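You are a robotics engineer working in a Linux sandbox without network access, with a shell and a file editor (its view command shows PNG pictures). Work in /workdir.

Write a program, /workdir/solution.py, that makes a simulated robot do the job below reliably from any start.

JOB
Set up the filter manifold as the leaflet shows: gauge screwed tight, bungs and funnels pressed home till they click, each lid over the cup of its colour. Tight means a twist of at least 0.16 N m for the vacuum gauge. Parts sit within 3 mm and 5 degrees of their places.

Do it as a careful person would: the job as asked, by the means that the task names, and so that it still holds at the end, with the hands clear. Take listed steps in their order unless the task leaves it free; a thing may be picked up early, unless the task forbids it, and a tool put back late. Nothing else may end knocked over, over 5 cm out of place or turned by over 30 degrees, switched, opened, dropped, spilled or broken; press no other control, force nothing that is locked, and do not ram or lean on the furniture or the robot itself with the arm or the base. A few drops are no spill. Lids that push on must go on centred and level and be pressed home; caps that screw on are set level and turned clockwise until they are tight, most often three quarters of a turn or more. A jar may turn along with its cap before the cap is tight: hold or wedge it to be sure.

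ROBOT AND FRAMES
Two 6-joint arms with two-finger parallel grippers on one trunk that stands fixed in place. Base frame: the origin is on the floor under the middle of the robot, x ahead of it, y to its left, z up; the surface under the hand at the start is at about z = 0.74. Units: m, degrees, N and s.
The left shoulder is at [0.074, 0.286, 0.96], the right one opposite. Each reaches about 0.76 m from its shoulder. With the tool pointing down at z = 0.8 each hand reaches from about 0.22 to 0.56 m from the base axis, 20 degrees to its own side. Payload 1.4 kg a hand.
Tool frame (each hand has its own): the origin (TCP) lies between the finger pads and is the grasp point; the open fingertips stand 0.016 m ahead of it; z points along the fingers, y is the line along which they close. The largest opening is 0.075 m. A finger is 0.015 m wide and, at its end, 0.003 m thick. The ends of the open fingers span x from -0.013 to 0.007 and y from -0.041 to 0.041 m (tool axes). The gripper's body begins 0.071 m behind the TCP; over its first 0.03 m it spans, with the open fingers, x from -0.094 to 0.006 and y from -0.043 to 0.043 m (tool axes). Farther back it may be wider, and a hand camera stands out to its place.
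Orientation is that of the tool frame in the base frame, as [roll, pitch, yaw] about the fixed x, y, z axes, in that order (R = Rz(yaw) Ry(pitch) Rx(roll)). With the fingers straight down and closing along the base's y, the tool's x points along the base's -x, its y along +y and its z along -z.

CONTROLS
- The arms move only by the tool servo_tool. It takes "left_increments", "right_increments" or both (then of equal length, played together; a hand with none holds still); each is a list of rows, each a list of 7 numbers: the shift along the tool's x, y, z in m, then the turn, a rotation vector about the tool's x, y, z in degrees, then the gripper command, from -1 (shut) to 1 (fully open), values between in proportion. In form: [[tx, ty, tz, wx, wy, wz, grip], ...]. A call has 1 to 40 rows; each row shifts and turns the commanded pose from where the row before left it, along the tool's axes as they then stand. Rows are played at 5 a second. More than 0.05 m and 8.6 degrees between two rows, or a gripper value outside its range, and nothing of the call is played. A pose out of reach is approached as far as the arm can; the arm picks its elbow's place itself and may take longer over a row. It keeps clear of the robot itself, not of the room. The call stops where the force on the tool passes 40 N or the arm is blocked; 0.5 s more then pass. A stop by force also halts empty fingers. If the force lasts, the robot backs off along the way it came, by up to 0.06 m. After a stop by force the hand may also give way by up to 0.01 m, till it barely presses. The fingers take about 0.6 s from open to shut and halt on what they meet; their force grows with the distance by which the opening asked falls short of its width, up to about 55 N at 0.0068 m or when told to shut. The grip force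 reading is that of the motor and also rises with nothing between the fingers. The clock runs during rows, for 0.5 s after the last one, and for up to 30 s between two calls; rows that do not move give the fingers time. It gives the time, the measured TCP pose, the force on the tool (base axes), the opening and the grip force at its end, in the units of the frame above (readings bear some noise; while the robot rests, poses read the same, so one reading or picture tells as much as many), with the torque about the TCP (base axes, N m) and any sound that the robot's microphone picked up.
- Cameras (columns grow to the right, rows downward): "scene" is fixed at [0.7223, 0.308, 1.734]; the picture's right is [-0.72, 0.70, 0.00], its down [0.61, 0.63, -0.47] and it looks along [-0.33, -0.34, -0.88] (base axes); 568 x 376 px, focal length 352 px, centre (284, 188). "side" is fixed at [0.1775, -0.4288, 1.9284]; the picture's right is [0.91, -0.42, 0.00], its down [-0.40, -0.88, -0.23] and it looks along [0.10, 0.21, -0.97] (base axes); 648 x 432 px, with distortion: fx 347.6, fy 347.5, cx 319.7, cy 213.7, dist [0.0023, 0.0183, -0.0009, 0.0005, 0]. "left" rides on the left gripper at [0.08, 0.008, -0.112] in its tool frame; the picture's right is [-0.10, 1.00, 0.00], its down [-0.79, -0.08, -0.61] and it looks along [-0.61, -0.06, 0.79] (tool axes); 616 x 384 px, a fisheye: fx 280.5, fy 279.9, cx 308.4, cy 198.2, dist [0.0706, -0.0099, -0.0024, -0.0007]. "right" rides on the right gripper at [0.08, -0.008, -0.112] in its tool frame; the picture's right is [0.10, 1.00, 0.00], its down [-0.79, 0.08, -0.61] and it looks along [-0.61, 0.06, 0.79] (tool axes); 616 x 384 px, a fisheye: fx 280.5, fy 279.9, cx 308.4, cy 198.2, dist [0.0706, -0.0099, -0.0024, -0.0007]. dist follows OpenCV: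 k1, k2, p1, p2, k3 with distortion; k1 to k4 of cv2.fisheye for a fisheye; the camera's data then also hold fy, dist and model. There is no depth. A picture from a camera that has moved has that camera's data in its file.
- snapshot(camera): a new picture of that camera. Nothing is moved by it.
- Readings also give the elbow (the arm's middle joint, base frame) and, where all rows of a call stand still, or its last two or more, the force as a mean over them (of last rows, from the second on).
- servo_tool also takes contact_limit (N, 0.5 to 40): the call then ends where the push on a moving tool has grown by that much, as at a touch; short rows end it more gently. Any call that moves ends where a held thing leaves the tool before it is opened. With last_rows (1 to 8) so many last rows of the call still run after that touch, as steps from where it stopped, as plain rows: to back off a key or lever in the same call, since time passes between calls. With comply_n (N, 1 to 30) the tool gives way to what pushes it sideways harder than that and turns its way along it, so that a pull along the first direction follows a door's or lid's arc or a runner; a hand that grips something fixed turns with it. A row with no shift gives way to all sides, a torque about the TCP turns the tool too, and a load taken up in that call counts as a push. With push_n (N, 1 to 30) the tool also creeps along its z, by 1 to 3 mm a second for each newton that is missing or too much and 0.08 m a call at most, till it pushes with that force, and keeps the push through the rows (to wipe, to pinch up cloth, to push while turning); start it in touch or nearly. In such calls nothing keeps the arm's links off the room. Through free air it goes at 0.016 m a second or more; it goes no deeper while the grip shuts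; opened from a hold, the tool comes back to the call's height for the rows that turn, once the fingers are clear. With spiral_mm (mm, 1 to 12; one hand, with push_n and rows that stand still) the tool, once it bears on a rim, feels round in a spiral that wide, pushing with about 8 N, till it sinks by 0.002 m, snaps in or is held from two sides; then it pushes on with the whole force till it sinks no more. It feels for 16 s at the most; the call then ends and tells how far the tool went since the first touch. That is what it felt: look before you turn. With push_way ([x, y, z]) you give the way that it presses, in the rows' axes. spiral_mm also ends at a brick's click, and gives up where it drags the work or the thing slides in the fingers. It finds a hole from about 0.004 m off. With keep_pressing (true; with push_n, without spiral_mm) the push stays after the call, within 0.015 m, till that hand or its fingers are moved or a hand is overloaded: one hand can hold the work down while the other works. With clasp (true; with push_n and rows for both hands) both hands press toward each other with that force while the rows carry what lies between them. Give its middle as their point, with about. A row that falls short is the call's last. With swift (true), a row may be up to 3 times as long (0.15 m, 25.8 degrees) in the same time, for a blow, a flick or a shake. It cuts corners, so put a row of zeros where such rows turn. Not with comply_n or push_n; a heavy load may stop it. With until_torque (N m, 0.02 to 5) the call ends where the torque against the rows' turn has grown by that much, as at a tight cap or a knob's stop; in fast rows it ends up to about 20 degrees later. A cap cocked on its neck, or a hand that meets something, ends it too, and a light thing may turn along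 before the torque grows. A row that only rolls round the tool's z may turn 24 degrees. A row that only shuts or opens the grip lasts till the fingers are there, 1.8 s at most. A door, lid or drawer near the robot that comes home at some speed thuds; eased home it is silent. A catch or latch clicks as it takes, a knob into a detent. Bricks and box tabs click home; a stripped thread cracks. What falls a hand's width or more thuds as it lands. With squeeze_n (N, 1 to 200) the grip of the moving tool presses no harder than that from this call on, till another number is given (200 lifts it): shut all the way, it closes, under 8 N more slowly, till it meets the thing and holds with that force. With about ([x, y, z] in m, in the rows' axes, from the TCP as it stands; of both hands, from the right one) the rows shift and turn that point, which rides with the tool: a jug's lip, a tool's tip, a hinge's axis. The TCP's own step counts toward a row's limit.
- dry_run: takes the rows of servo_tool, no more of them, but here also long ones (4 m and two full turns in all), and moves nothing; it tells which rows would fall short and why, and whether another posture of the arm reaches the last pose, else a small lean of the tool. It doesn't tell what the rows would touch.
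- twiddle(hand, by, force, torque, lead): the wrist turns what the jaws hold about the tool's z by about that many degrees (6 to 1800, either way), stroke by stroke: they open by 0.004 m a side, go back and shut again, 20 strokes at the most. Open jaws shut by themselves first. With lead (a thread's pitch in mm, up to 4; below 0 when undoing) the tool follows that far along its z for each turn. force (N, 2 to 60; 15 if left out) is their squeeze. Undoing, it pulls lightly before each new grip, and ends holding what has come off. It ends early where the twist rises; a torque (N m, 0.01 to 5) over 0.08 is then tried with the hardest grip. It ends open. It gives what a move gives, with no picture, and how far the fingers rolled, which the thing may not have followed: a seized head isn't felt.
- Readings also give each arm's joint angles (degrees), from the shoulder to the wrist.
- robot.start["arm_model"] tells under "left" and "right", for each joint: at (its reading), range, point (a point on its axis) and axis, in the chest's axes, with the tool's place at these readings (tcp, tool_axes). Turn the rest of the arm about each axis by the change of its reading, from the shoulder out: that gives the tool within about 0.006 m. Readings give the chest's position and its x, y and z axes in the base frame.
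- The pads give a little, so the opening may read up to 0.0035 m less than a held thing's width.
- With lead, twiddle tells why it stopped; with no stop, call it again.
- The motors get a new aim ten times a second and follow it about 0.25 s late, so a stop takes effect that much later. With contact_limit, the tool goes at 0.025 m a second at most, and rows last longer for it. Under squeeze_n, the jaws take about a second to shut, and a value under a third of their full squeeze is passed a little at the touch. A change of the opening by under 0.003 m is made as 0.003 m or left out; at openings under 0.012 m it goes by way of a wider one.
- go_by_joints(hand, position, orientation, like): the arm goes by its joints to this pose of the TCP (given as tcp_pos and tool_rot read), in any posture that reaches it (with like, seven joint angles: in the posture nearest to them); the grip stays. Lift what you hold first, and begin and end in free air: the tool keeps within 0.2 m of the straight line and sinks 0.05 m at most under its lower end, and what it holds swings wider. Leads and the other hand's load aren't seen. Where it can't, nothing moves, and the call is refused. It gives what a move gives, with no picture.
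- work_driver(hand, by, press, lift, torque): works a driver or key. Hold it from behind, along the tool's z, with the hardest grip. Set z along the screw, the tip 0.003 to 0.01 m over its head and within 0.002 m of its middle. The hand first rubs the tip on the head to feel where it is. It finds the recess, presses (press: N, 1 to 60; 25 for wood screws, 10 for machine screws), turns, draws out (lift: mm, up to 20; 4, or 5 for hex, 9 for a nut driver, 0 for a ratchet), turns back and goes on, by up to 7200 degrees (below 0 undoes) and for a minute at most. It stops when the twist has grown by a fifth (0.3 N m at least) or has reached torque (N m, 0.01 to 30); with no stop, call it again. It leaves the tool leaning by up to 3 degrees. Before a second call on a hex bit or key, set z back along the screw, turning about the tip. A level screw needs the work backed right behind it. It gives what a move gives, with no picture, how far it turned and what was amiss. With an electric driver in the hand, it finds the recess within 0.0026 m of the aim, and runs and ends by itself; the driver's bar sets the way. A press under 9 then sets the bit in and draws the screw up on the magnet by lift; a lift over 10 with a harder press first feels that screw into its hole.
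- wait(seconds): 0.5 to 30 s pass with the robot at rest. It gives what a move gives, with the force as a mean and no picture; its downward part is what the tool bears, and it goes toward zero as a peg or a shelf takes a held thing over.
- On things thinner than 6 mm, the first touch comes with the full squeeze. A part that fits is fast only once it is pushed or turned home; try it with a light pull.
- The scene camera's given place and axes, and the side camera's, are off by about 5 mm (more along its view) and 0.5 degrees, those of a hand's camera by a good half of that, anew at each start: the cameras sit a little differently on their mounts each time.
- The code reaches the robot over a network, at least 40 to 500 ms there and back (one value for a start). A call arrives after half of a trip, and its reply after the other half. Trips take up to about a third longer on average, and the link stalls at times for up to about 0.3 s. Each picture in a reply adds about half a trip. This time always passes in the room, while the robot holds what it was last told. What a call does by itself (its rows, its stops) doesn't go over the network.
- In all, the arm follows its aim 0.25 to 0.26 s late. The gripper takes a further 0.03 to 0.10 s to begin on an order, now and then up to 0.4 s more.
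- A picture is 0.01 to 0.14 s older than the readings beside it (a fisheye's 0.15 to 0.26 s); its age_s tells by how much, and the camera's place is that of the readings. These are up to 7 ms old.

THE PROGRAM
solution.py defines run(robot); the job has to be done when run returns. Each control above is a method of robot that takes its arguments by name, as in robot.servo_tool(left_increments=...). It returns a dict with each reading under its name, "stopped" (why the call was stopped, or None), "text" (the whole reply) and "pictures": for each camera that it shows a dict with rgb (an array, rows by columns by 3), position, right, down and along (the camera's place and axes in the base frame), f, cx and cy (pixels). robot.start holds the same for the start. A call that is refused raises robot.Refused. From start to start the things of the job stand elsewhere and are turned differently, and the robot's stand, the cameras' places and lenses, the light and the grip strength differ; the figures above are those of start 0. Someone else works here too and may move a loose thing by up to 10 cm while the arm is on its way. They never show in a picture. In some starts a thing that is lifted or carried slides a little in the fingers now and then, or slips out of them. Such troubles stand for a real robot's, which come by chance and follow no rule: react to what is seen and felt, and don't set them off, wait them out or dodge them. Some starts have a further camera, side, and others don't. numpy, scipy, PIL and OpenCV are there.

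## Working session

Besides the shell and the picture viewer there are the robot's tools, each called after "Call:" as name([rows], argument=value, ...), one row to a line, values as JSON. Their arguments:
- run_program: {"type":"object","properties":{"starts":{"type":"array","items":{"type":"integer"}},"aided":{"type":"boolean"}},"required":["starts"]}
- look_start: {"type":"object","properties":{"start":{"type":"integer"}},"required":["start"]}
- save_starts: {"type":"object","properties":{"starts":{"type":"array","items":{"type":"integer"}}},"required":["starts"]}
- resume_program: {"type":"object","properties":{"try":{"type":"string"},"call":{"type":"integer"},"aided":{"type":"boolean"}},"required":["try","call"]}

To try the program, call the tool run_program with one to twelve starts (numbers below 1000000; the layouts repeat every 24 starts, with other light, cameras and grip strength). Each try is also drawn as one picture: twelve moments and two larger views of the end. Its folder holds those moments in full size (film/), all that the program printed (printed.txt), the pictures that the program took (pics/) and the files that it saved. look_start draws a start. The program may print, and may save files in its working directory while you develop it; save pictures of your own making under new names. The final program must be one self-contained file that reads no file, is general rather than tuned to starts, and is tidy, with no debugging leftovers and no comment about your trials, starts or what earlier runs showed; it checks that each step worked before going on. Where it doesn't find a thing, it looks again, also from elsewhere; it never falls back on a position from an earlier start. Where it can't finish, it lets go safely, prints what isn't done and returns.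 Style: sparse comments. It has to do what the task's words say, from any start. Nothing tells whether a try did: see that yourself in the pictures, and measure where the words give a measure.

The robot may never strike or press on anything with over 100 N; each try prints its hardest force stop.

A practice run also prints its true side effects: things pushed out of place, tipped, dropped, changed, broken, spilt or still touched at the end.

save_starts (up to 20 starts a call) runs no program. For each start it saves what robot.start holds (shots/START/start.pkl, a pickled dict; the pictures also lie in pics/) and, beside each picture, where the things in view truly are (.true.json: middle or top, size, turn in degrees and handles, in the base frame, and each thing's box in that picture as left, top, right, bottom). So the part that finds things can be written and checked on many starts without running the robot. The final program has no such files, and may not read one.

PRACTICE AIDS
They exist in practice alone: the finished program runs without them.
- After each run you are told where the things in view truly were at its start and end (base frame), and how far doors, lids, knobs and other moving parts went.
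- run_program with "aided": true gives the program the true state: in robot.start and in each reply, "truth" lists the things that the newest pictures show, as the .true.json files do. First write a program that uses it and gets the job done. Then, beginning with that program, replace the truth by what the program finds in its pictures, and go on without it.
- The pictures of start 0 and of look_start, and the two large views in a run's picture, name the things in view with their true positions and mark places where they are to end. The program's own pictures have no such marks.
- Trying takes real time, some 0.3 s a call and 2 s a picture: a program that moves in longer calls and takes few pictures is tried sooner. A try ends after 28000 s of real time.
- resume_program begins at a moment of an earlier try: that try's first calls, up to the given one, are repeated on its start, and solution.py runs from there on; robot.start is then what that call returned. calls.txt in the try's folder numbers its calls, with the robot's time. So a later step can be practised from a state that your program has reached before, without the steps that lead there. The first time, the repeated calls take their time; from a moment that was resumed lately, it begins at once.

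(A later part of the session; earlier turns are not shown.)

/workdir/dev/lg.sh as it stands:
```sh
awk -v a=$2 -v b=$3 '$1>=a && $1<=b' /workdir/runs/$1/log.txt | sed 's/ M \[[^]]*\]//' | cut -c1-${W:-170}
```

```bash
cd /workdir/dev && W=150 sh lg.sh 041_start150 47 56 | cut -c1-150; W=150 sh lg.sh 041_start150 488 505 | cut -c1-150; echo; W=150 sh lg.sh 041_start152 530 556 | cut -c1-150;  W=150 sh lg.sh 041_start152 605 616 | cut -c1-150; echo;  W=150 sh lg.sh 041_start155 496 524 | cut -c1-150 | grep -v press
```

```text
47 64 SURVEY {} q 0.54 ['leaflet', 'rack']
47 64 CARRY right  funnel at 596.0 -118.3 767.7 tilt 90 pitch 18 roll -8 cost 0.1 ->  funnel at 340.0 -184.0 767.7 tilt 90 pitch 18 roll 87 cost 0.3 g
49 98   refit funnel 11.8 12.0 6.1 q 0.15
49 98 TROUBLE a funnel is not where it was p 584.3 -127.8 840.5 F [0.6, 0.1, 1.2] gap 70.0 
49 98   withdraw p 584.3 -127.8 840.5 F [0.6, 0.1, 1.2] gap 70.0 
51 102 SEARCH {('funnel', None): 1}
55 106  found  funnel at 648.4 -70.4 767.7 tilt 90 {}
55 106 CARRY right  gauge at 372.3 -400.7 758.5 tilt 0 pitch 0 roll 5 cost 0.0 -> ('gauge', 0) pitch 0 roll 4 cost 0.0 grip (48, 16, 4, 0, 0) cpu 41
492 812   settle 7 left -1.0 -0.0 -2.1
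493 812   refit funnel 13.1 -15.4 4.9 q 0.40
493 812 TROUBLE a funnel has moved p 674.7 174.6 770.1 F [6.4, -0.7, 0.3] gap 70.0 
493 812   withdraw p 674.7 174.6 770.1 F [6.4, -0.7, 0.3] gap 70.0 
495 815 CARRY left  funnel at 685.6 163.9 767.7 tilt 90 pitch 38 roll -43 cost 0.6 ->  funnel at 280.0 -184.0 767.7 tilt 90 pitch 36 roll -22 cost 0.3
497 819   refit funnel -13.6 11.7 3.9 q 0.62
497 819 TROUBLE a funnel has moved p 675.4 150.5 837.7 F [0.4, -0.1, -0.5] gap 70.0 
497 819   withdraw p 675.4 150.5 837.7 F [0.4, -0.1, -0.5] gap 70.0 
499 822 CARRY left  funnel at 672.0 175.6 767.7 tilt 90 pitch 38 roll -44 cost 0.5 ->  funnel at 280.0 -184.0 767.7 tilt 90 pitch 36 roll -22 cost 0.3
501 826   refit funnel -5.3 1.7 3.2 q 0.76
503 829   refit funnel 0.1 0.9 2.2 q 0.57

530 845   press 10 p 438.7 -200.0 918.9 F [-2.7, 0.0, 10.5] gap 53.5  
531 847   press 4 p 439.1 -200.1 919.3 F [-3.0, -1.3, 6.1] gap 53.5  
531 847   withdraw p 439.1 -200.1 919.3 F [-3.0, -1.3, 6.1] gap 53.5 
533 850 CARRY left green lid at 706.8 183.2 754.0 tilt 0 pitch 42 roll -1 cost 0.4 -> ('lid', 1) pitch 42 roll -0 cost 0.3 grip (17.5, 13, 8, 0, 0) cp
536 857   refit lid 8.0 14.4 -0.5 q 0.14
536 857 TROUBLE a lid is not where it was p 706.2 182.5 845.0 F [-5.2, 0.2, 1.5] gap 30.4 
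536 857   withdraw p 706.2 182.5 845.0 F [-5.2, 0.2, 1.5] gap 30.4 
538 861 SEARCH {('lid', 'green'): 1}
542 864  found green lid at 709.9 186.5 754.0 tilt 0 {}
542 864 CARRY left green lid at 709.9 186.5 754.0 tilt 0 pitch 42 roll -2 cost 0.3 -> ('lid', 1) pitch 42 roll -0 cost 0.3 grip (17.5, 13, 8, 0, 0) cp
544 867   refit lid -2.5 8.6 3.9 q 0.74
547 871   refit lid 7.1 -2.0 5.9 q 0.11
547 871 TROUBLE a lid is not where it was p 704.1 197.6 798.2 F [-7.6, 1.0, 1.6] gap 32.9 
547 871   withdraw p 704.1 197.6 798.2 F [-7.6, 1.0, 1.6] gap 32.9 
549 874 SEARCH {('lid', 'green'): 1}
553 878  found green lid at 758.7 158.0 754.0 tilt 0 {}
553 878 CARRY left red lid at 271.0 245.2 754.0 tilt 0 pitch 18 roll 2 cost 0.1 -> ('lid', 0) pitch 18 roll -105 cost 0.2 grip (17.5, 13, 8, 0, 0) cpu
555 884   refit lid -1.9 -0.2 -0.1 q 0.91
605 961   inspect ('lid', 2) True 0.8 0.1 -0.6 tilt 0.5 q 0.97 true 
605 961 DRAG green lid at 758.7 158.0 754.0 tilt 0 -31.1 39.1 -0.0
608 972   refit lid -0.2 15.5 3.9 q 0.87
611 975   refit lid 0.4 2.3 5.9 q 0.78
611 975 TROUBLE a lid has moved p 749.4 177.1 819.2 F [-9.1, 0.5, 0.6] gap 0.0 
611 975   withdraw p 749.4 177.1 819.2 F [-9.1, 0.5, 0.6] gap 0.0 
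612 977 DRAG green lid at 758.9 175.8 754.0 tilt 0 -49.2 8.7 -0.0
614 981   refit lid 0.6 2.4 7.3 q 0.77
616 983   refit lid 0.5 -3.4 3.9 q 0.80

496 742  found  funnel at 664.2 41.0 767.7 tilt 90 {}
496 742 CARRY left  funnel at 664.2 41.0 767.7 tilt 90 pitch 43 roll 27 cost 0.6 ->  funnel at 352.0 -64.0 767.7 tilt 90 pitch 42 roll 20 cost 0.4 gri
498 747   refit funnel -2.0 1.9 -0.2 q 0.71
500 749   refit funnel 0.8 -0.7 2.0 q 0.68
502 750   refit funnel 0.0 -0.1 2.0 q 0.68
503 752   shut p 672.0 41.8 770.4 F [-7.0, 2.5, 1.1] gap 54.4 
513 767 CARRY right  funnel at 354.6 -65.4 767.7 tilt 90 pitch 18 roll 58 cost 0.6 -> ('funnel', 1) pitch 72 roll 1 cost 1.5 grip (55.5, 4, 0, 0, 1) c
516 776   refit funnel -12.0 -15.5 1.9 q 0.78
516 776 TROUBLE a funnel has moved p 329.9 -56.0 839.6 F [-3.1, -2.6, 0.9] gap 68.9 
516 776   withdraw p 329.9 -56.0 839.6 F [-3.1, -2.6, 0.9] gap 68.9 
518 779 CARRY right  funnel at 342.6 -80.9 767.7 tilt 90 pitch 18 roll 55 cost 0.6 -> ('funnel', 1) pitch 72 roll 1 cost 1.5 grip (55.5, 4, 0, 0, 1) c
520 781   refit funnel 0.8 -2.7 1.8 q 0.79
522 783   refit funnel 0.2 -0.1 1.2 q 0.80
524 785   refit funnel 0.2 0.2 1.5 q 0.83
```

```bash
cd /workdir; ls; ls src dev runs | head -120; wc -l src/*.py
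```

```text
build.sh
dev
log.txt
looks.pkl
pics
runs
shots
solution.py
src
start0
view
dev:
G.pkl
an0.py
an1.py
an2.py
ba0.py
ba_004_start0.pkl
ba_004_start6.pkl
ba_004_start7.pkl
base0.py
cal
cal0.py
cal_0.pkl
cal_009_start0.pkl
cal_009_start1.pkl
cal_009_start14.pkl
cal_009_start21.pkl
cal_009_start4.pkl
cal_1.pkl
cal_14.pkl
cal_21.pkl
cal_4.pkl
calall.py
carve.py
closeviews.pkl
cmp_sight.py
detall.py
drift.py
e1.py
e2.py
e3.py
e4.py
e5.py
e_calib_anchor.txt
ed.py
empt.py
errs.py
ev.sh
exp_base.py
fallen.py
fing.py
fits.py
fp.py
geo.py
geo2.py
geo_head.py
held.py
held2.py
hook.py
ins.py
kin.py
lg.sh
lib.py
lst.py
m5.pkl
mkr.sh
mont.py
moves.pkl
moves.py
names.py
o1.txt
o2.txt
ok.py
p1.py
p2.py
p3.py
p4.py
p5.py
p6.py
p7.py
p8.py
par.sh
plotall.py
pres.py
r1.py
r2.py
rec.py
replay.py
resume.py
see.py
simplan.py
slips.py
t1.py
t10.py
t11.py
t12.py
t13.py
t14.py
t15.py
t16.py
t17.py
t18.py
t19.py
t2.py
t20.py
t21.py
t22.py
t23.py
t24.py
t25.py
t3.py
t30.py
t31.py
t32.py
t33.py
t34.py
t35.py
t36.py
t37.py
t4.py
t5.py
t6.py
t7.py
t73.py
t8.py
t9.py
td.py
tri.py
true_009_start0.pkl
true_009_start1.pkl
   127 src/a_geom.py
   206 src/b_body.py
   232 src/c_view.py
   258 src/d_arm.py
   143 src/e_calib.py
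   336 src/f_detect.py
   306 src/g_plan.py
   446 src/h_work.py
  2054 total
```

```bash
cd /workdir; cat src/h_work.py
```

```text
# ---------------------------------------------------------------- the job

# Viewpoints round each shoulder: bearing, radius, height, and the tool's yaw and pitch.
SURVEY = {
    "left": ((10, 0.26, 0.95, 0, -5), (8, 0.47, 0.94, -10, 12), (-14, 0.52, 0.97, 0, 24), (-10, 0.40, 0.94, -75, 5),
             (-35, 0.50, 0.93, 10, 55), (-38, 0.49, 0.96, 0, 18), (-55, 0.42, 0.94, 70, 8), (-30, 0.35, 0.95, 0, 0),
             (-50, 0.25, 0.96, 0, -3)),
    "right": ((45, 0.25, 0.96, 0, -3), (42, 0.40, 0.94, -70, 5), (25, 0.50, 0.97, 0, 22), (10, 0.36, 0.95, 0, 0),
              (0, 0.48, 0.93, 0, 55), (-2, 0.50, 0.97, 0, 22), (-24, 0.55, 0.96, 0, 26), (-35, 0.44, 0.93, 75, 5),
              (-47, 0.54, 0.97, 0, 25), (-28, 0.35, 0.95, 0, 0), (-60, 0.35, 0.97, 0, 3), (-15, 0.23, 0.96, 0, -3))}
SOFT, GENTLE, FIRM = 12, 20, 40
SQUEEZE = {"bung": SOFT, "support": FIRM, "funnel": FIRM}
TIGHT = 0.3
# The greatest lean of the tool at which a part is pressed home without a new grasp.
STEEP_ENOUGH = {"bung": 33, "funnel": 25}
PATIENCE = 12


def posture(arm, bearing, radius, z, yaw, pitch):
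    return arm.ik(flat(shoulder(arm.hand)) + turn(2, bearing) @ [radius, 0, z], tool(bearing + yaw, pitch))[0]


def parked(arm):
    return posture(arm, 49 * SIDE[arm.hand], 0.27, 1.02, 0, 14)


def rise(kind):
    return (SEATS[kind][2] - SEATS[kind][0]) / 1000


class Job:
    """One arm works at a time while the other stays parked."""

    def __init__(self, robot):
        self.arms = [Arm(robot, hand) for hand in SIDE]
        self.arm, self.bench = self.arms[-1], None
        self.setbacks, self.fittings, self.lead = 0, 0, np.zeros(3)
        self.begun, self.shifted, self.dice = set(), [], np.random.default_rng(0)

    def survey(self):
        views = []
        self.arm.follow([parked(self.arm)])
        for swerve in (0, 8):
            for arm in self.arms:
                for bearing, *rest in SURVEY[arm.hand]:
                    arm.follow([posture(arm, bearing + swerve, *rest)])
                    views.append(arm.snapshot())
                arm.follow([parked(arm)])
            landmarks = calibrate(self.arms, views)
            manifold = find_manifold(views)
            if manifold:
                return Bench(views, landmarks, manifold)
        raise Trouble("the manifold was not found")

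    def use(self, arm):
        if arm is not self.arm:
            self.travel(parked(self.arm))
            self.arm = arm

    def travel(self, goal):
        arm = self.arm
        bodies, step = (self.bench.bodies, 0.03) if arm.held else (self.bench.obstacles, 0.04)
        for _ in range(3):
            arm.follow(find_path(arm, goal, bodies), step)
            if norm(arm.pose[0] - arm.fk(goal)[0]) < 0.03:
                return
        raise Trouble("the arm fell short")

    def choose(self, costs):
        """The easiest grasp, by preference for the arm in use; after setbacks others get their turn."""
        if np.isinf(costs.min()):
            raise Trouble("no room for the hand")
        change = [[0.2 * (arm is not self.arm)] for arm in self.arms]
        return np.argmin(costs + change + 0.4 * max(self.setbacks - 1, 0) * self.dice.exponential(size=costs.shape))

    def search(self):
        """Looks over the bench until nothing is missing, beginning near the hand."""
        bench, here, views = self.bench, self.arm.pose[0], []
        points = [(arm, posture(arm, bearing + self.dice.uniform(-4, 4), *rest))
                  for arm in self.arms for bearing, *rest in SURVEY[arm.hand]]
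        for arm, q in sorted(points, key=lambda s: norm(s[0].fk(s[1])[0] - here) + 0.2 * (s[0] is not self.arm)):
            self.use(arm)
            arm.grip = 1
            postures = raised(arm, q)
            self.travel(postures[np.argmax(np.minimum(slack(arm, postures, bench.obstacles), 0.028))])
            views.append(arm.look())
            bench.review(views[-1])
            bench.find_again(views)
            if not bench.astray and not bench.missing():
                return
        bench.find_missing(views, 0.65 * LIKELY)
        bench.doubted.clear()

    def approach(self, arm, gap, p, R, body, find, checks=0):
        """Brings the hand to a planned pose, which follows the body as each new view finds it."""
        self.use(arm)
        arm.grip = 2 * gap / OPEN - 1
        way = way_out(p, R) if gap else Z
        self.travel(arm.reach(p + HOVER * way, R))
        lowest = 0.0
        for lift in [0.025, 0] + [0] * checks:
            view = arm.look()
            seen = find(view)
            ray = seen.middle - view.p
            seen.move(max(lowest - seen.middle[2], 0) * (Z - flat(ray) / max(-ray[2], norm(flat(ray)))))
            if norm(seen.middle - body.middle) > 0.018:
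                raise Trouble(f"a {body.kind} has moved")
            swing = align(flat(body.axis), flat(seen.axis)) if abs(body.axis[2]) < 0.9 else np.eye(3)
            goal = seen.middle + swing @ (p - body.middle) + lift * way
            if norm(goal - arm.pose[0]) < 0.004:
                break
            if arm.settle(goal, swing @ R, 0.003 if lift else 0.001):
                # The table was met early, so the body is nearer than it looked.
                lowest = min(arm.pose[0][2] - p[2], 0.009) + body.middle[2]
        return seen

    def grasp(self, arm, width, p, R, body, find, squeeze):
        seen = self.approach(arm, opening(width, R), p, R, body, find, checks=2)
        arm.set_gap(0, squeeze_n=squeeze)
        if abs(arm.gap - width) > 0.005:
            arm.set_gap(0)
        if not -0.008 < arm.gap - width < 0.005:
            arm.set_gap(opening(width, R))
            # Fingers that shut beside a round part's middle push it on, which shows the way that they were off.
            self.lead += np.clip(flat(find(arm.look()).middle - seen.middle), -0.004, 0.004)
            raise Trouble(f"the fingers missed a {body.kind}")
        return seen

    def let_go(self):
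        """Frees the hand after a setback; a held part goes back on the table."""
        arm = self.arm
        if arm.held:
            arm.set_gap(0)
        for rest in find_rests(self.bench, arm)[:3] if arm.laden else ():
            with contextlib.suppress(Trouble):
                if arm.laden:
                    arm.line(arm.pose[0] + 0.04 * Z)
                    return self.set_down(*rest)
        if arm.laden:
            arm.lower(2.5, 0.3)
        self.withdraw()

    def withdraw(self):
        arm = self.arm
        arm.held = None
        if arm.gap > EMPTY:
            arm.set_gap(opening(arm.gap, arm.pose[1]))
        p, R = arm.pose
        arm.line(p + np.clip(1.04 - p[2], 0, HOVER) * (way_out(p, R) if arm.gap > EMPTY else Z), step=0.015)

    def loose_finder(self, part):
        sightings = []

        def find(view):
            if sightings and self.bench.shown(view, part) < 0.45:
                return sightings[-1]
            seen = self.bench.refit(view, part)
            if seen.quality < AGREEING:
                self.bench.forget(part)
                raise Trouble(f"a {part.kind} is not where it was")
            part.move(flat(seen.middle - part.middle), seen.R @ part.R.T, part.middle)
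            if not sightings and self.bench.review(view):
                raise Trouble("something nearby has moved")
            sightings.append(seen)
            return seen

        return find

    def seated_finder(self, place):
        sightings = []

        def find(view):
            part, slot, _ = self.bench.inspect(view, place)
            if part and norm(flat(part.p - slot.p)) < 0.014 and angle(part.axis, Z) < 16:
                sightings.append(slot if part.kind == "gauge" else part)
            elif len(sightings) < 2:
                self.bench.reopen(place, part)
            return sightings[-1]

        return find

    def pick(self, part, arm, width, p, R):
        aside, squeeze = (part.middle - p) @ R[:, 1], SQUEEZE.get(part.kind, GENTLE)
        p = p + self.lead - R[:, 1] * (self.lead @ R[:, 1])
        seen = self.grasp(arm, width, p, R, part.at(part.p), self.loose_finder(part), squeeze)
        (p, R), self.lead = arm.pose, np.zeros(3)
        seen.move(R[:, 1] * (aside + (p - seen.middle) @ R[:, 1]))
        self.bench.loose.remove(part)
        fit([arm.look()], [seen], [TRUNK, *self.bench.bodies], [2, 2, 0, 1, 1, 3], pivot=p)
        arm.hold(seen)
        arm.heard = ""
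        arm.line(p + HOVER * way_out(p, R), step=0.015)

    def drag(self, part, arm, p, R, shift):
        self.approach(arm, 0, p + 0.008 * Z, R, part.at(part.p), self.loose_finder(part))
        self.bench.loose.remove(part)
        if arm.lower(3, 0.02):
            arm.line(arm.pose[0] + shift, step=0.004, **arm.pressing(4))
        self.withdraw()

    def set_down(self, target, R):
        arm = self.arm
        way = way_out(*arm.bringing(target, R, 0))
        self.travel(arm.reach(*arm.bringing(target, R, HOVER * way)))
        arm.check_load(arm.look())
        arm.settle(*arm.bringing(target, R, 0.008 * way), 0.002)
        arm.lower(2.5, 0.04)
        if arm.load.middle[2] > target.middle[2] + 0.015:
            raise Trouble(f"a {target.kind} did not reach the table")
        self.bench.loose.append(target.at(target.p + flat(arm.load.p - target.p)))
        self.withdraw()

    def insert(self, place, R):
        arm, kind = self.arm, place[0]
        home, entered, _ = np.divide(SEATS[kind], 1000)
        self.fittings += 1
        self.travel(arm.reach(*arm.bringing(self.bench.slot(*place), R, (rise(kind) + 0.028) * Z)))
        view = arm.look()
        slot = self.bench.aim(view, place, arm.check_load(view))
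        # A single view is least sure of the distance, so a part that rides on the rim is tried nearer and farther.
        frame = turn(2, heading(slot.p - view.p) + 180 * (angle(R[:, 2], -Z) > 33))
        for offset in ((0, 0), (2.5, 0), (-2.5, 0), (5, 0), (0, 2), (0, -2), (-5, 0)):
            arm.line(*arm.bringing(slot, R, (rise(kind) + 0.012) * Z), 0.01)
            view = arm.look()
            slot = self.bench.aim(view, place, arm.check_load(view))
            arm.settle(*arm.bringing(slot, R, frame @ [*offset, 4] / 1000 + rise(kind) * Z))
            bearing = arm.lower(7 if kind == "bung" else 3.5, rise(kind) + 0.014)
            if arm.clicked or bearing and arm.load.p[2] - slot.p[2] < entered - home:
                arm.held = None
                return self.bench.seated.append(place)
            if not bearing:
                break
        raise Trouble(f"a {kind} would not go in")

    def click(self, forces):
        """Presses ever harder until the part snaps home, then eases off so that the arm doesn't spring back."""
        for force in forces:
            if not self.arm.clicked:
                self.arm.press(force, 1.2)
        for force in (10, 4):
            self.arm.press(force, 0.6)

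    def carry(self, start, stop, place=None):
        choice = self.choose(start.costs + stop.costs)
        arm, _, _, R = stop.hold(choice)
        self.pick(start.body, *start.hold(choice))
        if not place:
            return self.set_down(stop.body, R)
        self.insert(place, R)
        if angle(R[:, 2], -Z) < STEEP_ENOUGH.get(place[0], -1):
            arm.set_gap(0, squeeze_n=FIRM)
            self.click((10, 18, 23))
        self.withdraw()
        if arm.clicked and place[0] in STEEP_ENOUGH:
            self.bench.done.append(place)

    def hold_at(self, place):
        stop = Stop(self.arms, self.bench.slot(*place), self.bench.neighbours(place), 0.003)
        return *stop.hold(self.choose(stop.costs)), stop.body

    def press_home(self, place):
        """Presses a bung with the fingertips, a funnel in a firm grasp."""
        arm, width, p, R, part = self.hold_at(place)
        arm.heard = ""
        if part.kind == "bung":
            self.approach(arm, 0.022, part.top + 0.005 * Z - R @ FINGERTIP, R, part, self.seated_finder(place))
            arm.lower(5, 0.02)
        else:
            self.grasp(arm, width, p, R, part, self.seated_finder(place), GENTLE)
            if "thud" in arm.heard:
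                # What has fallen may be the disc, which a funnel that is home would shut out.
                arm.hold(part)
                self.fittings = 2
                self.bench.reopen(place, None)
            arm.set_gap(0, squeeze_n=FIRM + 5 * self.setbacks)
        self.click((12, 19, 25, 30))
        self.withdraw()
        return arm.clicked

    def screw(self, place):
        gauge = self.bench.slot(*place)
        width, gap, grip_at = GRIPS["gauge"][0][0] / 1000, 0.062, 0.031 * Z
        arm, frames = longest_stroke(self.arms, gauge, grip_at, gap, self.bench.neighbours(place))
        p = grip_at + self.grasp(arm, width, gauge.p + grip_at, frames[0], gauge, self.seated_finder(place), FIRM).p
        stroke, stops = arm.ik(p + 0 * frames[:, 0], frames)[0], 0
        for _ in range(int(2600 / (STROKE_STEP * len(frames))) + 2):
            stops = stops + 1 if arm.follow(stroke[1:], until_torque=TIGHT, **arm.pressing(3)) else 0
            if stops == 2:
                break
            arm.set_gap(gap)
            arm.follow(stroke[norm(stroke - arm.joints).argmin()::-1])
            arm.settle(p, frames[0], 0.0012)
            arm.set_gap(0)
        self.withdraw()
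        return stops == 2

    def centre(self, place):
        """Nips a disc across the line that it was last held along, which brings it off its support's rim."""
        disc = self.bench.slot(*place)
        arm, frames = longest_stroke(self.arms, disc, 0.0245 * Z, 0.066, self.bench.neighbours(place))
        for _ in range(3):
            R = frames[np.argmin(np.maximum(abs(frames[:, :, 1] @ self.arm.pose[1][:, 1]), 0.1))]
            self.approach(arm, 0.066, disc.p + 0.0245 * Z, R, disc, self.seated_finder(place))
            for gap in (0.05, 0.0395):
                arm.set_gap(gap)
            self.withdraw()
            present, _, straight = self.bench.inspect(arm.look(), place)
            if straight:
                break
        return bool(present)

    def inspect(self, place):
        p, R = self.arm.pose
        if norm(flat(p - self.bench.slot(*place).p)) > 0.06 or angle(R[:, 2], -Z) > 45:
            arm, _, p, R, _ = self.hold_at(place)
            self.use(arm)
            self.travel(arm.reach(p + HOVER * Z, R))
        return self.bench.inspect(self.arm.look(), place)

    def secure(self, place):
        """Finishes a part that has been set at its place, and checks how it sits."""
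        finish = {"gauge": self.screw, "bung": self.press_home, "disc": self.centre, "funnel": self.press_home}
        if not (place[0] in finish and finish[place[0]](place)):
            part, _, straight = self.inspect(place)
            if not straight:
                self.bench.reopen(place, part)
            if place[0] in finish:
                raise Trouble(f"a {place[0]} did not come home")
        self.bench.done.append(place)

    def check_stacks(self):
        """Makes sure that the topmost part over each cup is still there."""
        for place in {index: (kind, index) for kind, index in PLACES[1:] if (kind, index) in self.bench.done}.values():
            part, _, straight = self.inspect(place)
            if not part or place[0] == "lid" and not straight:
                self.bench.reopen(place, part)

    def start_of(self, part):
        return Stop(self.arms, part, without(self.bench.bodies, part))

    def goal_of(self, place):
        slot = self.bench.slot(*place)
        return Stop(self.arms, slot, self.bench.clear_of(place), rise(place[0]) + 0.005, [slot.p - 0.057 * Z])

    def shift_aside(self, part):
        goal = self.goal_of(self.bench.open_places(part.kind)[0])
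        cost, route = find_route(self.bench, self.start_of(part), goal, direct=False)
        if np.isfinite(cost):
            self.carry(*route[:2])
            self.shifted.append(self.bench.loose[-1])
        return np.isfinite(cost)

    def make_room(self):
        """Moves a part out of a spot that the growing stacks would shut off; tells whether there was one."""
        bench, order = self.bench, list(SEATS)
        for part in around(bench.loose, bench.manifold.middle, 0.3):
            step = order.index(part.kind)
            later = [body for body in without(bench.loose, part) if order.index(body.kind) >= step]
            stacks = [bench.slot(*place) for place in PLACES if order.index(place[0]) <= step]
            then = Stop(self.arms, part, bench.fixed + [bench.manifold] + stacks + later).costs.min()
            if then > HOP and self.start_of(part).costs.min() + HOP < then and self.shift_aside(part):
                return True
        return False

    def bring(self, kind):
        """Takes the most awkward part of this kind to its place, or a step nearer."""
        goals = {place: self.goal_of(place) for place in self.bench.open_places(kind)}
        starts = [self.start_of(part) for part in self.bench.loose if part.kind == kind]
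        if not starts:
            self.setbacks += 3
            raise Trouble(f"a {kind} was not found")
        for start in sorted(starts, key=lambda stop: (stop.body.p[2] < TABLE + 0.05, -stop.costs.min())):
            place = min((place for place in goals if goals[place].body.colour == start.body.colour),
                        key=lambda place: best_route(start, [], goals[place])[0] - 2 * min(goals[place].costs.min(), 9))
            cost, route = find_route(self.bench, start, goals[place])
            if np.isfinite(cost):
                return self.carry(*route[:2], place if len(route) == 2 else None)
        self.free_up(starts[self.setbacks % len(starts)])

    def free_up(self, start):
        """Helps a part that has no way to its place: moves a neighbour, turns it over or draws it nearer."""
        bench, part = self.bench, start.body
        if any(map(self.shift_aside, around(without(bench.loose, part, *self.shifted), part.middle, 0.08))):
            return
        if stop := find_turn(bench, start):
            self.carry(start, stop)
            bench.loose.pop()
        elif plan := find_drag(self.arms, part, without(bench.bodies, part)):
            self.drag(part, *plan)
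        else:
            bench.forget(part)
            raise Trouble(f"a {part.kind} is out of reach")

    def step(self, kind):
        """Does the next thing for the parts of this kind."""
        bench = self.bench
        if bench.astray or any(name == kind or self.setbacks == 1 for name, _ in bench.missing()):
            self.search()
        waiting = without(bench.seated, *bench.done)
        if waiting:
            self.secure(waiting[0])
        elif self.fittings >= 2:
            self.fittings = 0
            self.check_stacks()
        elif kind in self.begun or not self.make_room():
            self.begun.add(kind)
            self.bring(kind)
        if not self.undone():
            self.check_stacks()

    def undone(self):
        return [place for place in PLACES if not self.bench or place not in self.bench.done]

    def work(self):
        self.bench = self.survey()
        for count in range(len(PLACES)):
            self.setbacks, self.fittings, self.shifted, self.lead = 0, 0, [], np.zeros(3)
            for _ in range(2 * PATIENCE):
                try:
                    self.step(self.undone()[0][0])
                except Trouble:
                    self.setbacks += 1
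                    if self.setbacks >= PATIENCE:
                        raise
                    with contextlib.suppress(Trouble):
                        self.let_go()
                if len(self.bench.done) > count:
                    break
            else:
                raise Trouble("no headway")


def run(robot):
    job = Job(robot)
    try:
        job.work()
    except Trouble as trouble:
        names = [kind if kind == "gauge" else f"{kind} over the {COLOURS[index]} cup" for kind, index in job.undone()]
        print(f"Gave up: {trouble}. Not done: {', '.join(names)}.")
        with contextlib.suppress(Trouble):
            job.let_go()
    if job.bench:
        with contextlib.suppress(Trouble):
            job.travel(parked(job.arm))
```

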